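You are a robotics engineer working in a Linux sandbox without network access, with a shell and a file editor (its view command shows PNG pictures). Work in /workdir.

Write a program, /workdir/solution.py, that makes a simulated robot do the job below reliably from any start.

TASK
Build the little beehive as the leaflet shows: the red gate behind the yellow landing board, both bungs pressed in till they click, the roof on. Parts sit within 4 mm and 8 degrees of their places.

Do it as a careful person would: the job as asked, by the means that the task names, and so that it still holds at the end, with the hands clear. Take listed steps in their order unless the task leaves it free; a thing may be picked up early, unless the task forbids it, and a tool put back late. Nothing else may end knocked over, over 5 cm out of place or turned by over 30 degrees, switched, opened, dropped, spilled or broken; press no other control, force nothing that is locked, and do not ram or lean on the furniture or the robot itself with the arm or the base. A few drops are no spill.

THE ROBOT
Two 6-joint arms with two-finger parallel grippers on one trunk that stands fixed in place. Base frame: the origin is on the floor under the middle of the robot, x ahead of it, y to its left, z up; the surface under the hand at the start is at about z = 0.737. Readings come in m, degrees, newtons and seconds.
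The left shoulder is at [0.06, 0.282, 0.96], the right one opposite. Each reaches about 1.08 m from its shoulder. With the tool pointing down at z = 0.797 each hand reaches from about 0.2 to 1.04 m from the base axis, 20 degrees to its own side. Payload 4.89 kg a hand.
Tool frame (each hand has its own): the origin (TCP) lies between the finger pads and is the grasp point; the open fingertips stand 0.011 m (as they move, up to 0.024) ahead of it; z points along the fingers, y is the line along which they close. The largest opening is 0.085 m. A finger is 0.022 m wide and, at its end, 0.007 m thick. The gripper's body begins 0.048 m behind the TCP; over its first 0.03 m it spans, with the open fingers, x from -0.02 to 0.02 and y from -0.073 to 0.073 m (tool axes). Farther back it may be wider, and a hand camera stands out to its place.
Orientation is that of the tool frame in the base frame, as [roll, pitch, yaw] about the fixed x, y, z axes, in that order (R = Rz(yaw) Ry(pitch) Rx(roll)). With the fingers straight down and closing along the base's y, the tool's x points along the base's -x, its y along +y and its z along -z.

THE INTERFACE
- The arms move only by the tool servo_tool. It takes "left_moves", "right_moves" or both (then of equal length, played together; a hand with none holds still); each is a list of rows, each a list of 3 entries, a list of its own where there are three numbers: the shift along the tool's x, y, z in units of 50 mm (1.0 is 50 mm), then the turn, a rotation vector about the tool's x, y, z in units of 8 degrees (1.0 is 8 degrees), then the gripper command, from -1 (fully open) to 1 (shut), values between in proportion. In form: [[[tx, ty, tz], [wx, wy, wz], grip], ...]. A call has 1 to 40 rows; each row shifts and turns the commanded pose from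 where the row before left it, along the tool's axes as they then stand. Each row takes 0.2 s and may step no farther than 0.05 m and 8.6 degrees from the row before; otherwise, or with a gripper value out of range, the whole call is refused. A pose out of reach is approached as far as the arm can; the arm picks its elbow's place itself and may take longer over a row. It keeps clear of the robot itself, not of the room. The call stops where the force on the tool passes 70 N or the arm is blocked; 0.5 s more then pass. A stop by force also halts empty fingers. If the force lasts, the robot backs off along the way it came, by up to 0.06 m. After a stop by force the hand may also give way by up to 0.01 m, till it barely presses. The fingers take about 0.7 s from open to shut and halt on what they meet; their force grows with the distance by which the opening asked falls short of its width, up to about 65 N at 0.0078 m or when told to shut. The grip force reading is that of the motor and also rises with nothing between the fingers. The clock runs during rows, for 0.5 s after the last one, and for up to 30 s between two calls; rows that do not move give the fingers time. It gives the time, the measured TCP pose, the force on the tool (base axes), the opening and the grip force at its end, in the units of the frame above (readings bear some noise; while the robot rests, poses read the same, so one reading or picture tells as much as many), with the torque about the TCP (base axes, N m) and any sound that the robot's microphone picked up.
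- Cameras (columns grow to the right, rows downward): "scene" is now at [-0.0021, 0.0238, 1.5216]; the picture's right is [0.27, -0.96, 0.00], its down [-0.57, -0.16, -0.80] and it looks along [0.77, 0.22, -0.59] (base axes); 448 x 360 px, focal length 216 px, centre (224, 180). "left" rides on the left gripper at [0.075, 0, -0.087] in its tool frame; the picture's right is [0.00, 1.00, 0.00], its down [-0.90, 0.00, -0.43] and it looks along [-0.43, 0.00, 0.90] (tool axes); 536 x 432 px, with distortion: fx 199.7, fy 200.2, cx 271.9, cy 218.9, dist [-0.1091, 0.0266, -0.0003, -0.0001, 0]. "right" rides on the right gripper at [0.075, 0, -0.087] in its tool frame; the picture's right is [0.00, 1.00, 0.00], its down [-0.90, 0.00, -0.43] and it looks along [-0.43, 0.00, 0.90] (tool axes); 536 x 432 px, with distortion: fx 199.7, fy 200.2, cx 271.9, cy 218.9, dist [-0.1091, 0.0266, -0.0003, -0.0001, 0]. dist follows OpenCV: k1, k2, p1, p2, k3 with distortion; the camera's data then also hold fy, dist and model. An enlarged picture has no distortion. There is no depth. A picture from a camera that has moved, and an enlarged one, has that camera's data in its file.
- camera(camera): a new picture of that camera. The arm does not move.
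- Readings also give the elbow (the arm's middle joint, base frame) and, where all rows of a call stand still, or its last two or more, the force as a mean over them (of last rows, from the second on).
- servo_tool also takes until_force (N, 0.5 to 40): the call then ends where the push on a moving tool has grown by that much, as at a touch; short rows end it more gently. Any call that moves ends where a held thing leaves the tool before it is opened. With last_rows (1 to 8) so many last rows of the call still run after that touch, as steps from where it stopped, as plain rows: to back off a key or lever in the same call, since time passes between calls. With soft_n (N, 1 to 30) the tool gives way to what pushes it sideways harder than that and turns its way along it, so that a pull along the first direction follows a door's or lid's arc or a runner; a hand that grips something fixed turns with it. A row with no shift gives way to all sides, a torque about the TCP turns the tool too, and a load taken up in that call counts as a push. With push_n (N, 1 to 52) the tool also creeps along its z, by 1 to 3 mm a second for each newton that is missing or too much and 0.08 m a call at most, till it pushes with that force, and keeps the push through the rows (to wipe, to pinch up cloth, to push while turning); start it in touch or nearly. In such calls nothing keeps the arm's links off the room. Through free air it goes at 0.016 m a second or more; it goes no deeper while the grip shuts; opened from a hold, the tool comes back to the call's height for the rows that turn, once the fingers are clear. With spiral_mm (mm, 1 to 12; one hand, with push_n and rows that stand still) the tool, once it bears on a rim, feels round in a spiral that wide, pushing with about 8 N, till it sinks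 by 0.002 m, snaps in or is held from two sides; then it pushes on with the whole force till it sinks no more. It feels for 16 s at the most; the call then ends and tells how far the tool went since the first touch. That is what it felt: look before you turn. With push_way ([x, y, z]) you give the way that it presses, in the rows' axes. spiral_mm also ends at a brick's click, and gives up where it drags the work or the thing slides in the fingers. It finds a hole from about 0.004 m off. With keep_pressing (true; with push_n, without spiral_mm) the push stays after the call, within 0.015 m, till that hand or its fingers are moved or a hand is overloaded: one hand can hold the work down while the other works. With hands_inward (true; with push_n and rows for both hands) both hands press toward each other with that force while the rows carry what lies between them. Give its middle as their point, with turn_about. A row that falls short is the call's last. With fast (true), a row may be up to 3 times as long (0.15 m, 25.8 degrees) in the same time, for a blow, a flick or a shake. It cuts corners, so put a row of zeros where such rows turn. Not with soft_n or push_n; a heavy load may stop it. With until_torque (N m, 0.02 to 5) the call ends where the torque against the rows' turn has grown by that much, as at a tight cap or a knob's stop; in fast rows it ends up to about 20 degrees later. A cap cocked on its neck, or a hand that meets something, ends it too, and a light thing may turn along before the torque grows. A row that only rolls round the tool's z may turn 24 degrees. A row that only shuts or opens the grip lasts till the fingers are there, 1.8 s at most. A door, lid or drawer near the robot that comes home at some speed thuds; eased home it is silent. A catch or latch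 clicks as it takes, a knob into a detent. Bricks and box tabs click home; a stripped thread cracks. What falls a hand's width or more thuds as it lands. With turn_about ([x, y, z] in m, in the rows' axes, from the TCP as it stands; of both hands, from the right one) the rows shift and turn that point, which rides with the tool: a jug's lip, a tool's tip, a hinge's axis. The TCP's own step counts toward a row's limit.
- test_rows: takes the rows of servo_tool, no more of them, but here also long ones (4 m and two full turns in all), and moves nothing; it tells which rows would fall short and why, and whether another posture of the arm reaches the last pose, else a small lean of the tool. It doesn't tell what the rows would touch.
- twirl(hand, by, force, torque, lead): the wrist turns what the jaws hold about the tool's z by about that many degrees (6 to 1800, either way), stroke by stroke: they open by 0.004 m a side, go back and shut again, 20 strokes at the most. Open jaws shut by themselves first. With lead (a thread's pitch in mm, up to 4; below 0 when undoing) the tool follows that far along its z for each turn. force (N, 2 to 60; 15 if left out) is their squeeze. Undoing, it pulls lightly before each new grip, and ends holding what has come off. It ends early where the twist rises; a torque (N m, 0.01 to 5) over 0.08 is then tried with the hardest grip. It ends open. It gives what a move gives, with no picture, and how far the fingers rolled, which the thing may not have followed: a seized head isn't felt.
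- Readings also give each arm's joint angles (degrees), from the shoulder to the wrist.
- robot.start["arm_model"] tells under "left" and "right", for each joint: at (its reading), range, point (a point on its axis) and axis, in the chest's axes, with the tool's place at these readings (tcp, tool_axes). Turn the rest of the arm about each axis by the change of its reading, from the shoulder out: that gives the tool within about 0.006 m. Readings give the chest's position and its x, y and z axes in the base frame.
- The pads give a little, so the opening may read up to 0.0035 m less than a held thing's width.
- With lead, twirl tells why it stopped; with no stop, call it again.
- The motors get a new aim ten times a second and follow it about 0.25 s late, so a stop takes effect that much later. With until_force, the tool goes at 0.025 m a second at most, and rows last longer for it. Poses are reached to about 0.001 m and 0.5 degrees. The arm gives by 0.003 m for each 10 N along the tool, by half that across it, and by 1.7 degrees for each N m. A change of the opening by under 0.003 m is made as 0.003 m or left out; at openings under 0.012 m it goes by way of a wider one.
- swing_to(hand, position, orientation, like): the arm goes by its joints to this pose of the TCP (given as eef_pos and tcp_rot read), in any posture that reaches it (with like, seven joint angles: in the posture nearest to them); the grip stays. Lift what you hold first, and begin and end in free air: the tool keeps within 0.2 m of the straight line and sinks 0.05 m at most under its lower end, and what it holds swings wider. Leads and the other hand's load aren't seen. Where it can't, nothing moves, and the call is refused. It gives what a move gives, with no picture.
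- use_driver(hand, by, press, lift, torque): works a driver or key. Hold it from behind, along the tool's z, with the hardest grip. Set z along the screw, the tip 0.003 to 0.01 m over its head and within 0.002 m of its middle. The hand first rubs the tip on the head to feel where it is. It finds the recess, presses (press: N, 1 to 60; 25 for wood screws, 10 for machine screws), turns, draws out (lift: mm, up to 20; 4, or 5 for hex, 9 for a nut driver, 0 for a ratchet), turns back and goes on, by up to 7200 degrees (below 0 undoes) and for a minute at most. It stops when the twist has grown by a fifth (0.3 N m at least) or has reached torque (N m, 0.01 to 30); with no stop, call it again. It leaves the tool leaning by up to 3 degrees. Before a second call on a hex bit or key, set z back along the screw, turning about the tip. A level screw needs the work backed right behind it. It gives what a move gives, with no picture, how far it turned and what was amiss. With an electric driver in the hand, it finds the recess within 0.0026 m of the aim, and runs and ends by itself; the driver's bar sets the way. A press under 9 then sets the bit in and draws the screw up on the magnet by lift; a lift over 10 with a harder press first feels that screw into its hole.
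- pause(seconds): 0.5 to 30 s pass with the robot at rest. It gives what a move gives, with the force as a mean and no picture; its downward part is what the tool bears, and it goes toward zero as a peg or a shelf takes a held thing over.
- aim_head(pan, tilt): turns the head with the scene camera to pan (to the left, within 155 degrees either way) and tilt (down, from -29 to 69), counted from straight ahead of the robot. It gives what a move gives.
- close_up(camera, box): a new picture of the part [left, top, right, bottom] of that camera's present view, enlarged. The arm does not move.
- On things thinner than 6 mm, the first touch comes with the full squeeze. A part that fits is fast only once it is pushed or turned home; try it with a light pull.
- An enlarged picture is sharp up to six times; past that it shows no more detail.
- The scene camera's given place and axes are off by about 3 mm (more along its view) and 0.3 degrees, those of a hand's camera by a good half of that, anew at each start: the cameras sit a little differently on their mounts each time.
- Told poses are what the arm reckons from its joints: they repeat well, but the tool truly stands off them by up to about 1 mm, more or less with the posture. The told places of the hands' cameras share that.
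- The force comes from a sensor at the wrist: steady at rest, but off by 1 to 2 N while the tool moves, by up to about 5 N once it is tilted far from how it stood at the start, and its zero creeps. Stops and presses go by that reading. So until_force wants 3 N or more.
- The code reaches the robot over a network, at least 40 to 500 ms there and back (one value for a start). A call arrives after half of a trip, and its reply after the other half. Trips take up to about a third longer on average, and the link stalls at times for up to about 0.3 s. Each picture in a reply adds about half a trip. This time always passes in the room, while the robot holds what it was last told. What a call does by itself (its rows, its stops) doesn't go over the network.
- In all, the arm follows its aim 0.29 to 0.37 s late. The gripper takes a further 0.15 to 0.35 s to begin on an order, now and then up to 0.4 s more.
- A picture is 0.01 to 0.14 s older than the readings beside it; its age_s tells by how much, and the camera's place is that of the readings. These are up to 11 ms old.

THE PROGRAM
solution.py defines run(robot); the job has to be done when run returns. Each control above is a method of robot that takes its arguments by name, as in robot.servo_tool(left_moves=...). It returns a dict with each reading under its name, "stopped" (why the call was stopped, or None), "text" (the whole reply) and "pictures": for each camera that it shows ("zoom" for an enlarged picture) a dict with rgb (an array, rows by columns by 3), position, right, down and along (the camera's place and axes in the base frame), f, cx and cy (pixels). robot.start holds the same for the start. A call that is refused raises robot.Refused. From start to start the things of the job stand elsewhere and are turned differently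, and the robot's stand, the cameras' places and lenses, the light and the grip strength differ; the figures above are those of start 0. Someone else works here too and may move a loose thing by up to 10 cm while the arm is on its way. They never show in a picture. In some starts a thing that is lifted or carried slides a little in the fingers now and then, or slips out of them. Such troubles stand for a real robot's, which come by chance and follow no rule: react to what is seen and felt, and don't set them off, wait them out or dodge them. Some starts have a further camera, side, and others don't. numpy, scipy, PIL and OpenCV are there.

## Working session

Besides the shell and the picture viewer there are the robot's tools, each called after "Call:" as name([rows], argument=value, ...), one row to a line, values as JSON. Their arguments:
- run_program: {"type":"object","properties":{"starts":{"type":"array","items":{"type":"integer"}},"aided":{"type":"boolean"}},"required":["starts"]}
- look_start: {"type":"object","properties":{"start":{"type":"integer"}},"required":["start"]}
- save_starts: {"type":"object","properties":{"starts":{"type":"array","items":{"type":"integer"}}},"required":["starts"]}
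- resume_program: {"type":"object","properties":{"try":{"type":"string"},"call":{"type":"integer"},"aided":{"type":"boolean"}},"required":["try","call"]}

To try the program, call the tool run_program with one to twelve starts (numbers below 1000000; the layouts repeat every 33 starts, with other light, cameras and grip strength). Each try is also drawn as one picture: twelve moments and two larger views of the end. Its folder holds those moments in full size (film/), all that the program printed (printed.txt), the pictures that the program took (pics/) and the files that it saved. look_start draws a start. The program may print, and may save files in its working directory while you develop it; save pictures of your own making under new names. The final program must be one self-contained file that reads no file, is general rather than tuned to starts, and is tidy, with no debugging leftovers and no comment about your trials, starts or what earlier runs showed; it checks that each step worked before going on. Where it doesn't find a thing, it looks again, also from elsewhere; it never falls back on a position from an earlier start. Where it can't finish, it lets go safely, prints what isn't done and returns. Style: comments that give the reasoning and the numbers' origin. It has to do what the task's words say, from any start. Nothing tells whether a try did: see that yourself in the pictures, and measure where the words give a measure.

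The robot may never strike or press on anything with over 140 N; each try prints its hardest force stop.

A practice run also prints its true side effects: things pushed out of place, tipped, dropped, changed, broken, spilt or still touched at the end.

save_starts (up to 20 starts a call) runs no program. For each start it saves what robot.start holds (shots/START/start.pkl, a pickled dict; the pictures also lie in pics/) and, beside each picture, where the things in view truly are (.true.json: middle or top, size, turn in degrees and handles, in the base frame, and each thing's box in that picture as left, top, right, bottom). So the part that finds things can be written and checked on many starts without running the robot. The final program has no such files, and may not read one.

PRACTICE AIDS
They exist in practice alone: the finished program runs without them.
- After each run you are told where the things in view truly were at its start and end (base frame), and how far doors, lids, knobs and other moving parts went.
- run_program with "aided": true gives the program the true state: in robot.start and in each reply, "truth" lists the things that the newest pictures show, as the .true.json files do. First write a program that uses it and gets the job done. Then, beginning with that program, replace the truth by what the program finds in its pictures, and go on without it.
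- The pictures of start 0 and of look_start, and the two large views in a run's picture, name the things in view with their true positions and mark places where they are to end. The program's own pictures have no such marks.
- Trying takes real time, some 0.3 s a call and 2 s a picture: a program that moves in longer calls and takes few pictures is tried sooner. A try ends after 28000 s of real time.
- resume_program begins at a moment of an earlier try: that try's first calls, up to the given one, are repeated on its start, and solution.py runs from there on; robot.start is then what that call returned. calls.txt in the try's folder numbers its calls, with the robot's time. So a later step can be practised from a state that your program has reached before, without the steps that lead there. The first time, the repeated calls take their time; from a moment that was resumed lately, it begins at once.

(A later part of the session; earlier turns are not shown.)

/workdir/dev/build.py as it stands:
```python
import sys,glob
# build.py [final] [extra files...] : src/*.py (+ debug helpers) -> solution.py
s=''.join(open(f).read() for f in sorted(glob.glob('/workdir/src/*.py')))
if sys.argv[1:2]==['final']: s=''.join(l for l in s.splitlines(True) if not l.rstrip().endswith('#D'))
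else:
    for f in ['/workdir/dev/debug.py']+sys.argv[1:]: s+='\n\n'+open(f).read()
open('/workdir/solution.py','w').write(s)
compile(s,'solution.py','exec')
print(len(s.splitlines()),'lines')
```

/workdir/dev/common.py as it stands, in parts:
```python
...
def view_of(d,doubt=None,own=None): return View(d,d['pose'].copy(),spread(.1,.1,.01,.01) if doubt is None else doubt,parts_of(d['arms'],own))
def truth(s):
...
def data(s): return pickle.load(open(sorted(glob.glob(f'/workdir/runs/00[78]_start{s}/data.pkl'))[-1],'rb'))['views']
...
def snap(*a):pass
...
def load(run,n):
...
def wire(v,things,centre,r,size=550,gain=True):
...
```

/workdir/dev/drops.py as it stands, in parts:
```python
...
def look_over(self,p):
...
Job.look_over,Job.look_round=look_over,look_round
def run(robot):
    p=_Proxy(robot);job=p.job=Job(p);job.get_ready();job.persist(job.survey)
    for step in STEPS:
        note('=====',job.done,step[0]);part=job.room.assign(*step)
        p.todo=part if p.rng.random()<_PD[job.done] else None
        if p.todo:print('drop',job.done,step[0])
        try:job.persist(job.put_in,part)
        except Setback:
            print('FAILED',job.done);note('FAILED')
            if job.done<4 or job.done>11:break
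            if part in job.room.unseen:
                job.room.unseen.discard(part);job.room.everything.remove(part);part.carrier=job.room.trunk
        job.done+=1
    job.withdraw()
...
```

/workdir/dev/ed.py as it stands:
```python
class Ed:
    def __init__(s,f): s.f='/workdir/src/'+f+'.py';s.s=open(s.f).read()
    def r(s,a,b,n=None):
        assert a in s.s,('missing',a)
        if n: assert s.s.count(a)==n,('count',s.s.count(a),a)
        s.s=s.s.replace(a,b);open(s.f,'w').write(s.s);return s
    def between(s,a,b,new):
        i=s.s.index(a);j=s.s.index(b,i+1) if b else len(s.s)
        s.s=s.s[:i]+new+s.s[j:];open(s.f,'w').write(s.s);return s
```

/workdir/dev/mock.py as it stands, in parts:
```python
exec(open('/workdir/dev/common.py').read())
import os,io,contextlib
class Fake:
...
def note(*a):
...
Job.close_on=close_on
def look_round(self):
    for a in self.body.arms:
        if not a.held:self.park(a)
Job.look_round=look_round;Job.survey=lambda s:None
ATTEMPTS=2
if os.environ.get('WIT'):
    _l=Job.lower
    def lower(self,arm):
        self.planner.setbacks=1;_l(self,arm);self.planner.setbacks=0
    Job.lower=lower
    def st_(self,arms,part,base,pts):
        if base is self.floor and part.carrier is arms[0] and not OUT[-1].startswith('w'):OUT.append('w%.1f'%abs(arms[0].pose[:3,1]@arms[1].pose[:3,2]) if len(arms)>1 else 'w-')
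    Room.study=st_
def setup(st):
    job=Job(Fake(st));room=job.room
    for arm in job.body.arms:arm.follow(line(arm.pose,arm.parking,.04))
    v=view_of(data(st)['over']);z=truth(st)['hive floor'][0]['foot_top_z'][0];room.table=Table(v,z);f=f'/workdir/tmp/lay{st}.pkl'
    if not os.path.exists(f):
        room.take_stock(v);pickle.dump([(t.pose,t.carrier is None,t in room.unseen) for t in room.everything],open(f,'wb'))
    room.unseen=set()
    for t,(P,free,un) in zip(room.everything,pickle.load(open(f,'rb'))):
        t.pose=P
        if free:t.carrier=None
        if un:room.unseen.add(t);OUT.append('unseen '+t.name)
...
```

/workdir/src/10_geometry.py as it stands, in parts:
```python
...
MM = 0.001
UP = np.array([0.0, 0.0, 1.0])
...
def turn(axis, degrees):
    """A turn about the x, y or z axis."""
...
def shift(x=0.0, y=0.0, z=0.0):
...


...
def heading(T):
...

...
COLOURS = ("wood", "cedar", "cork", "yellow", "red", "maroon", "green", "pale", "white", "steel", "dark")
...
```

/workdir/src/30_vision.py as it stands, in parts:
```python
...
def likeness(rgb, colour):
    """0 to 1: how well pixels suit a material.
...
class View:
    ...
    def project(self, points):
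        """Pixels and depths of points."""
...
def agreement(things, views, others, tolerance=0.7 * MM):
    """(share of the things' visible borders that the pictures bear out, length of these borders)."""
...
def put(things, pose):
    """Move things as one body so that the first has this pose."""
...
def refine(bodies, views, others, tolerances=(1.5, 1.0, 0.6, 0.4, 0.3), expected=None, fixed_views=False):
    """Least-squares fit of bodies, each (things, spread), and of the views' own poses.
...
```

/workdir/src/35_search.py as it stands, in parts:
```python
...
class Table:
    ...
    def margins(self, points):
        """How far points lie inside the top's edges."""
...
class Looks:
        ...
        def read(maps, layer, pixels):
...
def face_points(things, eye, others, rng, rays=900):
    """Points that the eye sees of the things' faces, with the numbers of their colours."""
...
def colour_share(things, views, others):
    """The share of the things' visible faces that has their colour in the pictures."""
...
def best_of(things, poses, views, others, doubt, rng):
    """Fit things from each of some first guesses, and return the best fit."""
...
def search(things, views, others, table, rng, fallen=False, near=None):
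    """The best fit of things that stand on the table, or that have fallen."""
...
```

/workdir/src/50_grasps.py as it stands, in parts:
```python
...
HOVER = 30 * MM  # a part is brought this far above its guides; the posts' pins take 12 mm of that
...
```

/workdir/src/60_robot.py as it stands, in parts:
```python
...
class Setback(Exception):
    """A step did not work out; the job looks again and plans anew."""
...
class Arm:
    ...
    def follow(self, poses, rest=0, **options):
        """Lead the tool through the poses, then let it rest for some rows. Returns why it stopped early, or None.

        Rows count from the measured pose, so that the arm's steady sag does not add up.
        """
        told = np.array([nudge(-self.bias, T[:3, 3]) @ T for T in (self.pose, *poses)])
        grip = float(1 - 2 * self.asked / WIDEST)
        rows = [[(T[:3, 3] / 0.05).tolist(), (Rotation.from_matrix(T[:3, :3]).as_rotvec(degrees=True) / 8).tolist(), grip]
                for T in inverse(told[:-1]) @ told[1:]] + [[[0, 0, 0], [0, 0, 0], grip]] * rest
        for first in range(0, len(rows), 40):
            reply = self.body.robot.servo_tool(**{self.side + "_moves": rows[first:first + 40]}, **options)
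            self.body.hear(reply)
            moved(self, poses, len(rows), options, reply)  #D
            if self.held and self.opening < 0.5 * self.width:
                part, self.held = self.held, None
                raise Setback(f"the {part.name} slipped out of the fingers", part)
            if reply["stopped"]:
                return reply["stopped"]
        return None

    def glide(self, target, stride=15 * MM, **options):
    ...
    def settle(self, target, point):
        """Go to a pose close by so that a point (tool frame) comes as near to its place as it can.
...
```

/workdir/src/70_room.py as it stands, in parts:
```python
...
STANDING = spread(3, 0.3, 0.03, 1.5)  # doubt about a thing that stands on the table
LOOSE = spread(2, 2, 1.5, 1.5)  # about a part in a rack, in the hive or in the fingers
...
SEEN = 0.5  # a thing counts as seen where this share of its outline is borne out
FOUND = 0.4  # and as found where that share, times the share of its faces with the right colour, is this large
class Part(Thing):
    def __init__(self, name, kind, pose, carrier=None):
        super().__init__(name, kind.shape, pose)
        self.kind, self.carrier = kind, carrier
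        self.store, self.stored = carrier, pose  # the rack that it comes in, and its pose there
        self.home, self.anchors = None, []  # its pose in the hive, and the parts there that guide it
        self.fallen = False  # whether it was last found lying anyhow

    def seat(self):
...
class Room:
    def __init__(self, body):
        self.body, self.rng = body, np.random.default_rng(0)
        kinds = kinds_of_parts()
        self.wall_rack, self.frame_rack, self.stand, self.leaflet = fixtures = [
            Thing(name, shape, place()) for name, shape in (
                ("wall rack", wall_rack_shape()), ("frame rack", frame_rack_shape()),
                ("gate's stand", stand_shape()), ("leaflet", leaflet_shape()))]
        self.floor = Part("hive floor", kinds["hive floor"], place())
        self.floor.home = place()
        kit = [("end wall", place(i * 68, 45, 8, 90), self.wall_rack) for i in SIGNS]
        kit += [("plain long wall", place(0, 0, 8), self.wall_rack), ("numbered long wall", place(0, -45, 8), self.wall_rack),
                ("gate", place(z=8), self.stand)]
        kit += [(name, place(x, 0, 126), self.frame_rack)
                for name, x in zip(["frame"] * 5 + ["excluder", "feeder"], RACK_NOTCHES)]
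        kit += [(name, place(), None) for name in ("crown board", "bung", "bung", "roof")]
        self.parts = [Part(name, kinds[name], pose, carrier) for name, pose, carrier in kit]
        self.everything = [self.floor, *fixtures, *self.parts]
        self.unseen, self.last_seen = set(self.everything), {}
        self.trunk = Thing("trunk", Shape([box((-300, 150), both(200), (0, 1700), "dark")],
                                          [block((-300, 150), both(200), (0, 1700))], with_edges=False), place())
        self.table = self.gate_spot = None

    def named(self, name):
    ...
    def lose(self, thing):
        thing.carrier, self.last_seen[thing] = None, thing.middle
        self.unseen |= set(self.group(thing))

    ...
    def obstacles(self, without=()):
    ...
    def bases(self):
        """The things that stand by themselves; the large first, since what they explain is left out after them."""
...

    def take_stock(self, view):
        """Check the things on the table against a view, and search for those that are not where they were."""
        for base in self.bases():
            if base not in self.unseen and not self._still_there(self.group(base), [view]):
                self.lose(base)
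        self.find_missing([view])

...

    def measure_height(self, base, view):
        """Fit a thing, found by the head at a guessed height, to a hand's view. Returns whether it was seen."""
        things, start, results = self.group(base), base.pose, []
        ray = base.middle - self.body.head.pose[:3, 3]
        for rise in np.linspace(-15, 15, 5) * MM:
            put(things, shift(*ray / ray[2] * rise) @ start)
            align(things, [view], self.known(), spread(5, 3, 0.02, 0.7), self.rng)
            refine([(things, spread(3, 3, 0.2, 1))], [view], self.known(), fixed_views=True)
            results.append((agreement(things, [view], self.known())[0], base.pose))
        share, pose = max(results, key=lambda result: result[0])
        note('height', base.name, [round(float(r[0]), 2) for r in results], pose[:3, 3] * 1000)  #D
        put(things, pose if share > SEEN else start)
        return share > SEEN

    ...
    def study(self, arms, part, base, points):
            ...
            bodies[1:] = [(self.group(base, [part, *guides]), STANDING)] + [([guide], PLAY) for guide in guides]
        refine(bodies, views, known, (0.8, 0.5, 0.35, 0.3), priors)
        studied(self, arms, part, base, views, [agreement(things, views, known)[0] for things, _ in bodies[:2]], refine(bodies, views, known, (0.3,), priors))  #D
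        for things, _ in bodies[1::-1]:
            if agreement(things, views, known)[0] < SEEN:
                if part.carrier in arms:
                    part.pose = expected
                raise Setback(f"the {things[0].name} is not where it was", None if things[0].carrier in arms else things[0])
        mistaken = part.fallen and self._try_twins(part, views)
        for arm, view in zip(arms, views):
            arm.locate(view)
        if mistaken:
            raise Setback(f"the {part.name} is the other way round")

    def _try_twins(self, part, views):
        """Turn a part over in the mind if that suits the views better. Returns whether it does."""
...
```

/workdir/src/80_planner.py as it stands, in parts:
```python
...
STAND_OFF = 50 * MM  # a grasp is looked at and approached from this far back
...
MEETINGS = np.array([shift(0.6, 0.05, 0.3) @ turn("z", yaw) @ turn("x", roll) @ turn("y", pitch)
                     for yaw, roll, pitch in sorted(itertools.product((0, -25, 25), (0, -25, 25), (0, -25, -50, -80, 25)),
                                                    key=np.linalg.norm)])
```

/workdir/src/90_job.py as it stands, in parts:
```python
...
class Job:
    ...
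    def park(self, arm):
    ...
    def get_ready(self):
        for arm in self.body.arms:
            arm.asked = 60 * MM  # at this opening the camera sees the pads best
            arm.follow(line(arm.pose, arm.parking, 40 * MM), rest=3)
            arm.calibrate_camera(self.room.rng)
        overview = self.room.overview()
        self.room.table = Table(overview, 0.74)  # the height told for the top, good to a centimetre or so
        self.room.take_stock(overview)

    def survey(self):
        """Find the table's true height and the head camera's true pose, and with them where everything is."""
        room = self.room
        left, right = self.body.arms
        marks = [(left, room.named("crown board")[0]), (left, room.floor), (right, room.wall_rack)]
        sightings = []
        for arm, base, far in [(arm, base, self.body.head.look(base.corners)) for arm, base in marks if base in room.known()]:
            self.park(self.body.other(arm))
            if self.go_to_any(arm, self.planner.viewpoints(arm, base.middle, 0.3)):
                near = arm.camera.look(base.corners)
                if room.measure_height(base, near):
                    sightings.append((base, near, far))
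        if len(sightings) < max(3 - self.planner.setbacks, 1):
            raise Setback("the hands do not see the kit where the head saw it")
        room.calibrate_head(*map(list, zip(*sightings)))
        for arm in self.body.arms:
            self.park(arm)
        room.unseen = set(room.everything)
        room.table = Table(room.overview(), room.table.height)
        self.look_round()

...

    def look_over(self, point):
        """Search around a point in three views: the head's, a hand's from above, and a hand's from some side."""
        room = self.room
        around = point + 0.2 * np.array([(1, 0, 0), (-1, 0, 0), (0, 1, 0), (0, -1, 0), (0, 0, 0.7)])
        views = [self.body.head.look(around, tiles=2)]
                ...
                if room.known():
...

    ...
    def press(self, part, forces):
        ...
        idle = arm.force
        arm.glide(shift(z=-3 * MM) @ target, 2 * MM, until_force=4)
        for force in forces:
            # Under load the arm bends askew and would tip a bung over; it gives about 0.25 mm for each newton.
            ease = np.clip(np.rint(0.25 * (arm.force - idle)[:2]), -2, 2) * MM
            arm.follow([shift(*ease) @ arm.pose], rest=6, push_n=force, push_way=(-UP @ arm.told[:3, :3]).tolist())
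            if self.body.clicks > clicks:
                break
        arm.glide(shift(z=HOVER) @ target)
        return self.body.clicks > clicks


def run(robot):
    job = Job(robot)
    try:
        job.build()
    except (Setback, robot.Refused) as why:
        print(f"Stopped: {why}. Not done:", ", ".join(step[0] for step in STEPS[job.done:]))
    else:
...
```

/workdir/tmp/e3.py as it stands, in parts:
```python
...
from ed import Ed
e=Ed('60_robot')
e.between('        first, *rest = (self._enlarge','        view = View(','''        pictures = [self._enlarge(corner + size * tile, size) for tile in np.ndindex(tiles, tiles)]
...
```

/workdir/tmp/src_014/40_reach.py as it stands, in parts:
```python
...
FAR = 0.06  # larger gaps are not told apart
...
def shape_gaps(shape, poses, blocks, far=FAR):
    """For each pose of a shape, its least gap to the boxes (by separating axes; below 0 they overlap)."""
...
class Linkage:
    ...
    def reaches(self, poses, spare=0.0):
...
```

```bash
cd /workdir && cat > tmp/e5.py <<'EOF'
import sys; sys.path.insert(0,'/workdir/dev')
from ed import Ed
j=Ed('90_job')
j.between('''    def look_round(self):''','''    def look_over(self, point):''','''    def look_round(self):
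        """Find what is missing. Only then check the rest, since what has fallen may hide it."""
        for arm in self.body.arms:
            if not arm.held:
                self.park(arm)
        overview, rest = self.room.overview(), self.room.known()
        self.search_table(overview)
        self.room.check(rest, overview)
        if self.room.unseen & set(rest):
            self.search_table(overview)

    def search_table(self, overview):
        """Search in the head's view, and with a hand's camera for what that does not settle."""
        room = self.room
        room.find_missing([overview])
        spots = [point[:2] for thing, point in room.leads if thing in room.unseen]
        spots += itertools.product((0.9, 0.65), (0.1, 0.35, -0.15, 0.6, -0.4))  # all that the arms can reach
        while room.unseen and spots:
            self.look_over(np.r_[spots[0], room.table.height + 0.04])
            spots = [spot for spot in spots if np.linalg.norm(np.subtract(spot, spots[0])) > 0.08]
        room.leads = [lead for lead in room.leads if lead[0] in room.unseen]

''')
j.r('''        self.room.take_stock(overview)
''','''        self.room.find_missing([overview])
''')
j.r('''        room.unseen = set(room.everything)
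''','''        room.unseen, room.leads = set(room.everything), []
''')
j.between('''        arm.glide(shift(z=-3 * MM) @ target, 2 * MM, until_force=4)''','''def run(robot)''','''        arm.glide(shift(z=-3 * MM) @ target, 2 * MM, until_force=4)
        too_high = arm.pose[2, 3] - target[2, 3] > 4 * MM
        for force in () if too_high else forces:
            # Under load the arm bends askew and would tip a bung over; it gives about 0.25 mm for each newton.
            ease = np.clip(np.rint(0.25 * (arm.force - idle)[:2]), -2, 2) * MM
            arm.follow([shift(*ease) @ arm.pose], rest=6, push_n=force, push_way=(-UP @ arm.told[:3, :3]).tolist())
            if self.body.clicks > clicks:
                break
        for _ in range(2):  # the first move mostly unbends the arm
            arm.glide(shift(z=HOVER) @ target)
        if too_high:
            part.fallen = True
            raise Setback(f"the {part.name} feels higher than it looks", part)
        return self.body.clicks > clicks


''')
r=Ed('70_room')
r.r('''        self.fallen = False  # whether it was last found lying anyhow
''','''        self.fallen = False  # whether it may lie anyhow
''')
r.r('''        self.unseen, self.last_seen = set(self.everything), {}
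''','''        self.unseen, self.last_poses = set(self.everything), {}
        self.leads = []  # (missing thing, point at which to look for it), the likeliest first
''')
r.r('''        thing.carrier, self.last_seen[thing] = None, thing.middle
''','''        thing.carrier, self.last_poses[thing] = None, thing.pose
        self.leads.append((thing, thing.middle))
''')
r.between('''    def take_stock(self, view):''','''    def measure_height''','''    def check(self, things, view):
        """Give up as lost those of the things on the table that a view does not show where they were."""
        for base in self.bases():
            if base in things:
                group, before = self.group(base), base.pose
                doubt = LOOSE if base in self.parts else STANDING
                refine([(group, doubt / 2)], [view], self.known(), (1.5, 0.8), fixed_views=True)
                share, length = agreement(group, [view], self.known())
                if share < 0.55: note('still', base.name, round(share, 2), round(length, 2))  #D
                put(group, before)
                if share < SEEN and length > 0.5 * base.shape.radius:
                    self.lose(base)

    def find_missing(self, views, near=None):
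        gate = self.named("gate")[0]
        for base in self.bases():
            if base in self.unseen:
                found = self._find(self.group(base), views, near)
                if base is self.stand is gate.carrier and not (found and colour_share([gate], views, self.known()) > 0.6):
                    gate.carrier = None  # it has been left beside its stand, or leaning on it
                    self.unseen |= {gate, self.stand}
                    self._find([gate], views, near)
                    self.gate_spot = gate.middle
                    self.leads.insert(0, (self.stand, gate.middle))
                    self._find([self.stand], views, near)
        snap('stock', views, self.known())  #D

    def _find(self, things, views, near):
        """Search for things that stand together. Returns whether they were found."""
        first = things[0]
        if first is self.stand and near is None:
            near = self.gate_spot  # bare, the stand looks like any piece of wood
        fit, carrier, fallen = search(things, views, self.known(), self.table, self.rng, near=near), None, False
        if first in self.parts:
            fit, carrier = self._find_anyhow(things, views, near, fit)
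            fallen = first.fallen or fit.pose[2, 2] < 0.98
        put(things, fit.pose)
        # A fallen thing has more ways to suit a picture by chance, and one view cannot tell how it leans.
        sure = fit.quality > FOUND + 0.1 and len(views) > 1 if fallen else fit.quality > FOUND
        note('find', first.name, sure, round(fit.quality, 2), 'fallen' * int(fallen), carrier and carrier.name, first.middle * 1000, first.pose[2, :3])  #D
        if sure:
            first.carrier, first.fallen = carrier, fallen and not carrier
            self.unseen -= set(things)
        elif len(views) == 1:
            self.leads.insert(0 if fit.quality > 0.7 else len(self.leads), (first, first.middle))
        return sure

    def _find_anyhow(self, things, views, near, fit):
        """Better the fit of a standing part, if it is rather in its rack or the hive, or lies. Returns (fit, carrier)."""
        part, known, carrier = things[0], self.known(), None
        for base, pose in ((part.store, part.stored), (self.floor, part.home)):
            if base in known and pose is not None:
                seated = best_of(things, [base.pose @ pose], views, known, LOOSE / 2, self.rng)
                if seated.quality > FOUND and seated.weight > 0.8 * fit.weight:
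                    fit, carrier = seated, base
        if fit.quality < 0.7 or len(views) > 1:
            put(things, self.last_poses.get(part, part.pose))
            lying = search(things, views, known, self.table, self.rng, fallen=True, near=near)
            if 0.8 * lying.weight > fit.weight:
                fit, carrier = lying, None
        return fit, carrier

''')
b=Ed('60_robot')
b.r('''                part, self.held = self.held, None
''','''                part, self.held = self.held, None
                part.fallen = True
''')
r=Ed('70_room')
r.r("mistaken = part.fallen and self._try_twins(part, views)","mistaken = part.fallen and not base and self._try_twins(part, views)")
EOF
python3 tmp/e5.py; grep -n "last_seen\|take_stock\|_still_there" src/* dev/*.py; cat dev/common.py | head -60; cat dev/mock.py | head -80
```

```text
dev/mock.py:54:        room.take_stock(v);pickle.dump([(t.pose,t.carrier is None,t in room.unseen) for t in room.everything],open(f,'wb'))
import sys,json,glob,time,pickle;sys.path.insert(0,'/workdir/dev')
from tools import *
for f in sorted(glob.glob('/workdir/src/*.py')):exec(compile(open(f).read(),f,'exec'))
LK=[Linkage([0.06,0.42,0.96]),Linkage([0.06,-0.42,0.96])]
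def parts_of(arms,own=None):
    out=[]
    for i,(P,w) in enumerate(arms):
        out.append(Thing('hand',hand_shape(round(w/MM)),P))
        if i!=own: out+=[Thing("link", rod_shape(round(np.linalg.norm(b - a) / MM), round(r / MM)),pose_of(frame_along(b - a), a)) for a,b,r in LK[i].links(P)]
    return out
def view_of(d,doubt=None,own=None): return View(d,d['pose'].copy(),spread(.1,.1,.01,.01) if doubt is None else doubt,parts_of(d['arms'],own))
def truth(s):
    T={}
    for t in json.load(open(f'/workdir/shots/{s}/pics/000_scene.true.json'))['things']:T.setdefault(t['name'],[]).append(t)
    return T
def data(s): return pickle.load(open(sorted(glob.glob(f'/workdir/runs/00[78]_start{s}/data.pkl'))[-1],'rb'))['views']
exec(open('/workdir/dev/debug.py').read());_LOG[0]=sys.stdout
def snap(*a):pass
@functools.lru_cache(None)
def shape_named(n):
    return {'hive floor':floor_shape,'wall rack':wall_rack_shape,'frame rack':frame_rack_shape,"gate's stand":stand_shape,'leaflet':leaflet_shape,'end wall':end_wall_shape,'plain long wall':lambda:long_wall_shape(False),'numbered long wall':lambda:long_wall_shape(True),'gate':gate_shape,'frame':frame_shape,'excluder':excluder_shape,'feeder':feeder_shape,'crown board':crown_shape,'bung':bung_shape,'roof':roof_shape,'fingertips':lambda:fingertips_shape(0.06)}[n]()
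def load(run,n):
    D=pickle.load(open(glob.glob(f'/workdir/runs/{run}')[0]+f'/s{int(n):03d}.pkl','rb'));V=[]
    for d in D['views']:
        v=View(dict(d,rgb=cv2.imdecode(d['rgb'],1)),d['pose'],d['doubt'],parts_of(d['arms'],d['own']));v.told=d['told'];v.arms=d['arms'];v.own=d['own'];V.append(v)
    T=[]
    for n,P,c,b in D['things']:
        t=Thing(n,shape_named(n),P);t.cname=c;t.before=b;T.append(t)
    return V,T
def wire(v,things,centre,r,size=550,gain=True):
    im=np.ascontiguousarray(v.rgb[:,:,::-1].astype(np.uint8))
    p=v.project(centre)[0].astype(int);x0,y0=max(p[0]-r,0),max(p[1]-r,0)
    c=np.zeros((2*r,2*r,3),np.uint8);q=im[y0:y0+2*r,x0:x0+2*r];c[:q.shape[0],:q.shape[1]]=q
    if gain:c=np.clip((c/255.)**0.7*280,0,255).astype(np.uint8)
    c=cv2.resize(c,(size,size),interpolation=cv2.INTER_CUBIC);k=size/(2*r)
    for t in things:
        for s in t.shape.solids:
            P=(v.project(apply(t.pose,s.corners))[0]-[x0,y0]+.5)*k-.5
            e=apply(inverse(t.pose),v.eye)
            for i,j,f,g in s.edges:
                if max(s.planes[f]@np.r_[e,1],s.planes[g]@np.r_[e,1])>0:
                    cv2.line(c,tuple((P[i]*16).astype(int).tolist()),tuple((P[j]*16).astype(int).tolist()),(255,255,0),1,cv2.LINE_AA,4)
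    return c
exec(open('/workdir/dev/faces.py').read())
exec(open('/workdir/dev/common.py').read())
import os,io,contextlib
class Fake:
    class Refused(Exception):pass
    def __init__(s,st):
        s.start=pickle.load(open(f'/workdir/shots/{st}/start.pkl','rb'));s.r=dict(s.start,text='',stopped=None);s.w={'left':0,'right':0};s.rows=0
    def servo_tool(s,left_moves=None,right_moves=None,**k):
        a='left' if left_moves else 'right'
        T=pose_of(Rotation.from_euler('xyz',s.r[a+'_tcp_rot'],degrees=True).as_matrix(),s.r[a+'_eef_pos'])
        for t,w,g in left_moves or right_moves:
            assert np.linalg.norm(t)<=1 and np.linalg.norm(w)<=8.6/8,('row',t,w)
            T=T@pose_of(Rotation.from_rotvec(np.array(w)*8,degrees=True).as_matrix(),np.array(t)*.05);s.rows+=1
            if not LK[a=='right'].reaches(T,-0.009):s.bad+=1
        s.r=dict(s.r,**{a+'_eef_pos':T[:3,3],a+'_tcp_rot':Rotation.from_matrix(T[:3,:3]).as_euler('xyz',degrees=True),a+'_grip_width':max(s.w[a],(1-g)/2*.085)})
        if g<1:s.w[a]=0
        return s.r
    bad=0
def moved(*a):pass
OUT=[]
def note(*a):
    if a[0]=='route':OUT.append(''.join(s[0].upper() for s,_ in a[3])+f'{a[2]:.1f}'+(str(a[3]) if VERB else ''))
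    if a[0]=='hive move':OUT[:]=[o for o in OUT if not o.startswith('mv')]+['mv(%d,%d,%d:%.1f b%d)'%a[1:6]]
    if a[0]=='SETBACK':OUT.append('!'+str(a[1])[-22:])
VERB=os.environ.get('V')
Room.study=lambda *a:None
_c=Job.close_on
def close_on(self,part,grip):
    f=grip.arm.set_fingers
    def g(o):
        if o==0:self.body.robot.w[grip.arm.side]=grip.width
        f(o)
    grip.arm.set_fingers=g
    try:_c(self,part,grip)
    finally:del grip.arm.set_fingers
Job.close_on=close_on
def look_round(self):
    for a in self.body.arms:
        if not a.held:self.park(a)
Job.look_round=look_round;Job.survey=lambda s:None
ATTEMPTS=2
if os.environ.get('WIT'):
    _l=Job.lower
    def lower(self,arm):
        self.planner.setbacks=1;_l(self,arm);self.planner.setbacks=0
    Job.lower=lower
    def st_(self,arms,part,base,pts):
        if base is self.floor and part.carrier is arms[0] and not OUT[-1].startswith('w'):OUT.append('w%.1f'%abs(arms[0].pose[:3,1]@arms[1].pose[:3,2]) if len(arms)>1 else 'w-')
    Room.study=st_
def setup(st):
    job=Job(Fake(st));room=job.room
    for arm in job.body.arms:arm.follow(line(arm.pose,arm.parking,.04))
    v=view_of(data(st)['over']);z=truth(st)['hive floor'][0]['foot_top_z'][0];room.table=Table(v,z);f=f'/workdir/tmp/lay{st}.pkl'
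    if not os.path.exists(f):
        room.take_stock(v);pickle.dump([(t.pose,t.carrier is None,t in room.unseen) for t in room.everything],open(f,'wb'))
    room.unseen=set()
    for t,(P,free,un) in zip(room.everything,pickle.load(open(f,'rb'))):
        t.pose=P
        if free:t.carrier=None
        if un:room.unseen.add(t);OUT.append('unseen '+t.name)
    job.get_ready=lambda:None
    return job
if __name__=='__main__':
  for arg in sys.argv[1:]:
    st,_,seed=arg.partition(':');t0=time.time();OUT.clear();job=setup(int(st));room=job.room
    if seed:
        rng=np.random.default_rng(int(seed));f=room.floor;P=f.pose
        for _ in range(3000):
            f.pose=shift(rng.uniform(.72,.93),rng.uniform(.05,.3),P[2,3])@turn('z',rng.choice([-90,0,90,180])+rng.uniform(-25,25))
            if shape_gaps(f.shape,f.pose[None],blocks_of(room.known([f])))[0]>.015:break
        else:f.pose=P
        OUT.append(f'{f.pose[0,3]:.2f},{f.pose[1,3]:.2f},{heading(f.pose):.0f}')
    try:
        with contextlib.redirect_stdout(io.StringIO()):job.build()
    except Setback as e:OUT.append('FAIL')
    with contextlib.redirect_stdout(io.StringIO()):job.withdraw()
    print(arg,f'{time.time()-t0:.0f}s',job.body.robot.bad,*OUT,flush=True)
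```

```bash
cd /workdir && sed -i 's/room.take_stock(v)/room.find_missing([v])/' dev/mock.py && cat > dev/stock.py <<'EOF'
__name__='x'
exec(open('/workdir/dev/mock.py').read())
Q=[]
def note(*a):
    if a[0]=='find':Q.append(f'{a[1][:5]}{"" if a[2] else "?"}{a[3]:.2f}{a[4][:1]}')
for st in map(int,sys.argv[1:]):
    t0=time.time();Q.clear();job=Job(Fake(st));room=job.room
    v=view_of(data(st)['over']);z=truth(st)['hive floor'][0]['foot_top_z'][0];room.table=Table(v,z)
    room.find_missing([v])
    old=pickle.load(open(f'/workdir/tmp/lay{st}.pkl','rb')) if os.path.exists(f'/workdir/tmp/lay{st}.pkl') else None
    d=[]
    if old:
        for t,(P,free,un) in zip(room.everything,old):
            if t.carrier is None:
                e=min(np.linalg.norm(t.pose[:3,3]-P2[:3,3]) for t2,(P2,_,_) in zip(room.everything,old) if t2.name==t.name)
                if e>.004:d.append((t.name,round(e*1000)))
    c=room.table.thing.corners;tb=room.table
    xs=np.arange(.2,1,.005);near=[round(float(xs[np.argmax(tb.margins(np.c_[xs,np.full_like(xs,y),xs*0+z])>0)]),2) for y in(-.2,.05,.3)]
    print(st,f'{time.time()-t0:.0f}s',*Q,d,'near',near,'y',c[:,1].min().round(2),c[:,1].max().round(2),flush=True)
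EOF
export OMP_NUM_THREADS=1; (python3 dev/stock.py 0 1 2 3 4 5 6 7 8 9 > tmp/a.txt 2>&1 & python3 dev/stock.py 10 11 12 13 14 15 16 17 18 19 > tmp/b.txt 2>&1; wait); cat tmp/a.txt tmp/b.txt
```

```text
0 9s wall 0.87 frame0.76 roof0.86 hive 0.75 crown0.94 leafl0.76 gate'0.80 bung1.00 bung0.92 [] near [0.52, 0.5, 0.49] y -0.52 0.81
1 9s wall 0.80 frame0.68 roof0.81 hive 0.78 crown0.70 leafl0.86 gate'0.61 bung0.78 bung0.75 [] near [0.51, 0.51, 0.51] y -0.44 0.84
2 10s wall 0.88 frame0.61 roof0.89 hive 0.83 crown0.86 leafl0.86 gate'?0.29 gate?1.00f gate'0.94 bung0.97 bung0.98 [('gate', 5)] near [0.55, 0.52, 0.49] y -0.48 0.86
3 10s wall 0.87 frame0.69 roof0.79 hive 0.73 crown0.80 leafl0.90 gate'?0.21 gate?0.93f gate'0.69 bung0.95 bung0.90 [('gate', 101)] near [0.48, 0.51, 0.54] y -0.63 0.73
Traceback (most recent call last):
  File "/workdir/dev/stock.py", line 8, in <module>
    v=view_of(data(st)['over']);z=truth(st)['hive floor'][0]['foot_top_z'][0];room.table=Table(v,z)
              ~~~~^^^^
  File "<string>", line 16, in data
IndexError: list index out of range
10 10s wall 0.87 frame0.75 roof0.69 hive 0.80 crown0.83 leafl0.92 gate'0.74 bung0.97 bung0.93 [('roof', 17)] near [0.54, 0.56, 0.59] y -0.58 0.76
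Traceback (most recent call last):
  File "/workdir/dev/stock.py", line 8, in <module>
    v=view_of(data(st)['over']);z=truth(st)['hive floor'][0]['foot_top_z'][0];room.table=Table(v,z)
              ~~~~^^^^
  File "<string>", line 16, in data
IndexError: list index out of range
```

```bash
cd /workdir && ls runs/ | tr '\n' ' '; export OMP_NUM_THREADS=1; (python3 dev/stock.py 5 7 9 > tmp/a.txt 2>&1 & python3 dev/stock.py 14 15 17 19 > tmp/b.txt 2>&1; wait); cat tmp/a.txt tmp/b.txt; cat > tmp/q.py <<'EOF'
__name__='x'
exec(open('/workdir/dev/mock.py').read())
st=10
def note(*a):
    if a[1]=='roof':print(a)
job=Job(Fake(st));room=job.room
v=view_of(data(st)['over']);z=truth(st)['hive floor'][0]['foot_top_z'][0];room.table=Table(v,z)
room.find_missing([v]);r=room.named('roof')[0]
print(truth(st)['roof'],heading(r.pose))
cv2.imwrite('tmp/m.png',wire(v,[r],r.middle,130,500))
EOF
python3 tmp/q.py
```

```text
002_start0 003_start14 003_start19 003_start2 003_start3 003_start6 003_start7 004_start16 005_start12 006_start16 007_start0 007_start3 008_start1 008_start10 008_start14 008_start15 008_start17 008_start19 008_start2 008_start5 008_start7 008_start9 009_start16 010_start0 011_start16 012_start16 013_start19 013_start2 013_start5 014_start11 014_start17 014_start19 014_start4 014_start5 014_start6 014_start8 014_start9 015_start33 015_start34 015_start36 015_start42 015_start50 015_start52 5 8s wall 0.81 frame0.53 roof0.83 hive 0.82 crown0.76 leafl0.82 gate'0.77 bung0.82 bung0.74 [] near [0.6, 0.61, 0.61] y -0.53 0.77
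7 10s wall 0.84 frame0.60 roof0.90 hive 0.79 crown0.79 leafl0.89 gate'?0.30 gate?0.87f gate'0.94 bung0.93 bung0.85 [('gate', 106)] near [0.44, 0.45, 0.46] y -0.53 0.77
9 8s wall 0.80 frame0.78 roof0.90 hive 0.73 crown0.81 leafl0.81 gate'0.67 bung0.88 bung0.90 [] near [0.56, 0.57, 0.59] y -0.5 0.8
14 10s wall 0.82 frame0.58 roof0.88 hive 0.80 crown0.89 leafl0.55 gate'?0.29 gate?0.87f gate'0.96 bung0.96 bung0.96 [('leaflet', 9), ('gate', 8)] near [0.59, 0.56, 0.53] y -0.53 0.81
15 9s wall 0.83 frame0.65 roof0.91 hive 0.72 crown0.68 leafl0.73 gate'0.71 bung0.79 bung0.76 [] near [0.54, 0.56, 0.58] y -0.51 0.76
17 8s wall 0.84 frame0.58 roof0.85 hive 0.75 crown0.79 leafl0.84 gate'0.83 bung0.96 bung0.91 [] near [0.55, 0.57, 0.59] y -0.68 0.64
19 9s wall 0.81 frame0.53 roof0.84 hive 0.83 crown0.77 leafl0.91 gate'?0.12 gate?0.93f gate'?0.21 bung0.81 bung0.83 [('gate', 33)] near [0.54, 0.52, 0.49] y -0.42 0.92
('search', 'roof', [(0.69, 0.96), (0.69, 0.96), (0.69, 0.96), (0.69, 0.96), (0.69, 0.96), (0.59, 0.71)])
('search', 'roof', [(0.25, 0.09), (0.29, 0.09), (0.27, 0.09), (0.2, 0.05), (0.24, 0.06), (0.26, 0.07)])
('search', 'roof', [(0.27, 0.1), (0.03, 0.0), (0.03, 0.0), (0.28, 0.11)])
('find', 'roof', np.True_, np.float64(0.69), '', None, array([925.28, 425.31, 783.51]), array([-0.,  0.,  1.]))Traceback (most recent call last):
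  File "/workdir/tmp/q.py", line 9, in <module>
    print(truth(st)['roof'],heading(r.pose))
          ~~~~~~~~~^^^^^^^^
KeyError: 'roof'
```

```bash
cd /workdir && cat > tmp/q.py <<'EOF'
__name__='x'
exec(open('/workdir/dev/mock.py').read())
def note(*a):pass
for st in (10,5,19):
    job=Job(Fake(st));room=job.room
    v=view_of(data(st)['over']);z=truth(st)['hive floor'][0]['foot_top_z'][0];room.table=Table(v,z)
    room.find_missing([v]);r=room.named('roof')[0]
    print([ (k,t[0].get('middle')) for k,t in truth(st).items() if 'roof' in k],r.middle)
    g=room.group(room.frame_rack)
    print(agreement(g,[v],room.known()),colour_share(g,[v],room.known()))
    points, colours = face_points(g, v.eye, room.known(), np.random.default_rng(0));px=v.project(points)[0]
    for c in np.unique(colours):
        col,row=np.rint(px[colours==c]).astype(int).T
        print(COLOURS[c],len(col),likeness(v.rgb[row,col],COLOURS[c]).mean().round(2),np.median(v.rgb[row,col],0))
EOF
python3 tmp/q.py; sed -n 1,110p src/30_vision.py
```

```text
[('hive roof', None)] [0.93 0.43 0.78]
(np.float64(0.7914831769103654), np.float64(4.880905723156888)) 0.9470132
wood 438 0.99 [162.  129.5  87.5]
yellow 3 0.33 [63. 42. 20.]
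green 63 0.73 [22. 50. 20.]
white 18 0.83 [89.5 70.5 59. ]
[('hive roof', None)] [0.91 0.47 0.79]
(np.float64(0.5931119064293557), np.float64(4.391320377391542)) 0.8901563
wood 338 0.97 [105.5  86.   53. ]
yellow 31 0.42 [60. 37. 16.]
green 61 0.76 [28. 54. 27.]
white 21 0.64 [90. 79. 68.]
[('hive roof', None)] [0.78 0.62 0.77]
(np.float64(0.588942146142947), np.float64(4.099938590289756)) 0.89898396
wood 379 0.96 [104.  85.  56.]
yellow 61 0.65 [126.  97.  35.]
green 54 0.8 [25.5 59.  32. ]
white 35 0.87 [89. 78. 75.]


# ----------------------------------------------------------------------------
# Seeing: the shapes' edges are laid over the pictures and fitted to them
# ----------------------------------------------------------------------------

class Thing:
    """A rigid thing in the room, as far as it is known."""

    def __init__(self, name, shape, pose=None):
        self.name, self.shape, self.pose = name, shape, pose
        self.carrier = None  # the rack, hive or arm that it moves with

    @property
    def middle(self):
        return apply(self.pose, self.shape.middle)

    @property
    def corners(self):
        return apply(self.pose, self.shape.corners)


def ramp(x, zero, one):
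    return np.clip((x - zero) / (one - zero), 0, 1)


def likeness(rgb, colour):
    """0 to 1: how well pixels suit a material.

    Log ratios of the channels do not change with brightness, and the ramps
    leave room for about 0.1 of colour cast.
    """
    level = np.log(rgb.astype(np.float32) + 6)
    r, b = level[..., 0] - level[..., 1], level[..., 2] - level[..., 1]
    if colour in ("wood", "cork"):
        return ramp(r, 0.0, 0.1) * ramp(r, 0.85, 0.65) * ramp(r - b, 0.15, 0.3)
    if colour == "cedar":
        return ramp(r, 0.1, 0.22) * ramp(r + b, 0.65, 0.45)
    if colour == "yellow":
        return ramp(r, -0.1, 0.0) * ramp(r + b, -0.35, -0.55)
    if colour in ("red", "maroon"):
        return ramp(r, 0.35, 0.55) * ramp(r + 1.5 * b, 0.15, 0.35)
    if colour == "green":
        return ramp(r, -0.15, -0.35) * ramp(b, -0.15, -0.35)
    if colour == "pale":
        return ramp(r, 0.1, 0.0) * ramp(r, -0.65, -0.45) * ramp(b, -0.4, -0.22)
    if colour in ("white", "steel"):
        return ramp(np.hypot(r, b), 0.5, 0.3)
    return ramp(level[..., 1], 5.2, 4.8)


class View:
    """One picture without distortion, with its camera's pose (x right, y down, z along)."""

    def __init__(self, picture, pose, doubt, robot_parts=()):
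        """Views that share the object `doubt` (the spread of their pose) are corrected together."""
        self.rgb = np.ascontiguousarray(picture["rgb"]).astype(np.float32)
        self.height, self.width = self.rgb.shape[:2]
        self.f = picture["f"]
        self.centre = np.array([picture["cx"], picture["cy"]]) - 0.5  # OpenCV counts from a pixel's middle
        self.pose, self.told, self.doubt, self.robot_parts = pose, pose, doubt, list(robot_parts)
        # The root evens out the contrast of edges in light and in shade.
        self.tones = cv2.GaussianBlur(np.sqrt(self.rgb + 4), (0, 0), 0.7)
        self.maps = {}

    @property
    def eye(self):
        return self.pose[:3, 3]

    def tints(self):
        level = np.log(cv2.GaussianBlur(self.rgb, (0, 0), 1) + 6)
        return np.ascontiguousarray(level[..., ::2] - level[..., 1:2])

    def colour_map(self, colour):
        if colour not in self.maps:
            self.maps[colour] = likeness(self.rgb, colour)
        return self.maps[colour]

    def project(self, points):
        """Pixels and depths of points."""
        local = (points - self.eye) @ self.pose[:3, :3]
        depth = np.maximum(local[..., 2], 1e-4)
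        return local[..., :2] / depth[..., None] * self.f + self.centre, depth

    def on_level(self, pixels, z):
        """Where the pixels' rays meet a height."""
        flat = (np.asarray(pixels, float) - self.centre) / self.f
        rays = np.concatenate([flat, np.ones_like(flat[..., :1])], -1) @ self.pose[:3, :3].T
        return self.eye + rays * ((z - self.eye[2]) / np.minimum(rays[..., 2:], -1e-3))

    def inside(self, pixels, border):
        return ((pixels > border) & (pixels < np.array([self.width, self.height]) - 1 - border)).all(-1)


def sample(image, pixels):
    pixels = pixels.astype(np.float32)
    return cv2.remap(image, pixels[..., 0], pixels[..., 1], cv2.INTER_LINEAR, borderMode=cv2.BORDER_REPLICATE)


class Outline:
    """The samples of a thing's edges that one view should show."""

    STEP = 0.5  # pixels between the probes across an edge

    def __init__(self, thing, view, others=()):
        shape, R = thing.shape, thing.pose[:3, :3]
        eye = apply(inverse(thing.pose), view.eye)
        to_eye = unit(eye - shape.points)
        face_a, face_b = dots(shape.normals_a, to_eye), dots(shape.normals_b, to_eye)
```

```bash
cd /workdir && cat > tmp/e6.py <<'EOF'
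import sys; sys.path.insert(0,'/workdir/dev')
from ed import Ed
p=Ed('80_planner')
p.r('''        return np.minimum(gaps, shape_gaps(arm.held.shape, poses @ arm.hold, blocks)) if arm.held else gaps
''','''        return np.minimum(gaps, shape_gaps(arm.held.shape, poses @ arm.hold, blocks)) if arm.held else gaps
''')
p.r('''            room = np.where(excused, FAR, gaps).min()
''','''            room = np.where(excused, FAR, gaps).min()
            margins = self.room.table.margins(poses[:, :3, 3])
            if arm.held and margins.min() < min(margins[0], margins[-1], 0.1) - 20 * MM:
                room = min(room, 15 * MM)  # a second choice: what slipped there would fall off the table
''')
p.r('''            gaps = self.gaps(arm, linkage.poses(stances))
''','''            poses = linkage.poses(stances)
            gaps = self.gaps(arm, poses)
''')
p.between('''        poses = shift(z=self.room.table.height) @ MEETINGS @ facing''','''            tool = pose @ giver.grasp''','''        # It is best well over the table, where a part that slips is not lost.
        spots = np.array([(x, 0.05, self.room.table.height + 0.28) for x in np.arange(0.6, 0.8, 0.01)])
        spots = spots[[np.minimum(self.room.table.margins(spots), 0.16).argmax(), 0]]
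        poses = np.array([shift(*spot) @ MEETING_TURNS @ facing for spot in spots])
        reached = np.all([grip.arm.linkage.reaches(poses @ grip.grasp @ shift(z=-back), 15 * MM)
                          for grip in (giver, taker) for back in (0, STAND_OFF)], axis=0)
        things = self.room.obstacles([part])
        for pose in poses[reached & (reached.cumsum(1) <= 10)]:
''')
p.between('''# Places for hand-overs''',None,'''# Ways to turn the two hands and the part at a hand-over: the plainest come first.
MEETING_TURNS = np.array([turn("z", yaw) @ turn("x", roll) @ turn("y", pitch) for yaw, roll, pitch in sorted(
    itertools.product((0, -25, 25), (0, -25, 25), (0, -25, -50, -80, 25)), key=np.linalg.norm)])
''')
EOF
python3 tmp/e6.py; export OMP_NUM_THREADS=1; (python3 dev/mock.py 0 1 2 3 5 7 > tmp/a.txt 2>&1 & python3 dev/mock.py 9 10 14 15 17 19 > tmp/b.txt 2>&1; wait); cat tmp/a.txt tmp/b.txt
```

```text
0 5s 0 L0.0 L0.1 L0.3 L0.3 L1.2 L1.7 L1.4 L1.4 R1.4 R0.8 R1.6 R0.6 L0.6 L0.0 L0.0 L0.0
1 5s 0 L0.0 L1.4 L0.3 L0.3 L1.2 L1.6 L1.1 L1.1 L1.1 L0.8 L1.7 L1.9 L0.6 L0.0 L0.0 L0.0
2 5s 0 L0.4 R0.0 R0.3 L0.5 RL5.0 RL3.0 L1.6 L1.4 L1.4 L1.9 R1.0 R1.7 R0.6 L0.6 L0.0 L0.0 L0.0
3 6s 0 L0.0 R0.0 L0.3 L0.3 LR5.0 LR3.0 L1.6 L1.4 R1.4 R1.1 R0.5 R1.4 R0.6 L0.6 L0.0 L0.0 L0.0
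5 5s 0 mv(0,0,27:3.5 b0) L0.0 L1.4 L0.9 L0.3 L1.2 L1.9 L1.9 R2.0 R1.9 R1.4 R2.2 R2.0 L0.8 L0.0 L1.3 L0.9
7 6s 0 L0.0 L0.0 L0.3 L0.3 LR5.0 LR3.0 L1.6 L1.1 L1.1 R1.1 R0.5 R1.4 R0.6 L0.6 L0.0 L0.0 L0.0
9 7s 0 L0.1 L0.1 L0.3 L2.6 LRL9.7 LRL8.5 RL3.5 L1.7 L1.2 L1.4 L1.4 L0.9 L2.1 L2.0 L0.6 L0.3 L0.0 L0.2
10 5s 0 L0.0 L0.4 L0.3 L0.5 L1.4 R1.6 R1.1 R1.2 R1.4 R0.8 R2.1 R2.0 L0.6 L0.0 L0.3 L0.0
14 5s 0 L0.0 R0.5 L0.5 L0.3 LR5.1 LR3.0 L2.1 R1.9 R1.9 R1.6 R0.9 R1.9 R1.5 L0.8 L0.0 L0.3 L0.2
15 6s 0 mv(0,0,27:3.6 b0) L0.0 L1.4 L0.3 L0.3 L1.4 L2.1 L1.6 L1.9 L1.9 L1.4 L2.2 L2.0 L0.8 L0.0 L0.3 L0.8
17 7s 0 mv(-20,-20,-18:3.5 b1) R0.1 R0.6 L0.3 L0.3 L1.2 R1.6 R1.1 R1.1 R1.1 R0.8 R1.7 R1.4 L0.6 L0.3 L0.3 L0.2
19 5s 0 unseen gate's stand L0.0 L0.0 L0.3 L0.3 LR7.9 LR3.1 L1.6 L1.1 L1.1 L1.4 R1.0 R1.7 R1.4 L0.6 L0.0 L0.0 L0.0
```

```bash
cd /workdir && python3 dev/build.py && wc solution.py
```

```text
2617 lines
  2617  17059 140296 solution.py
```

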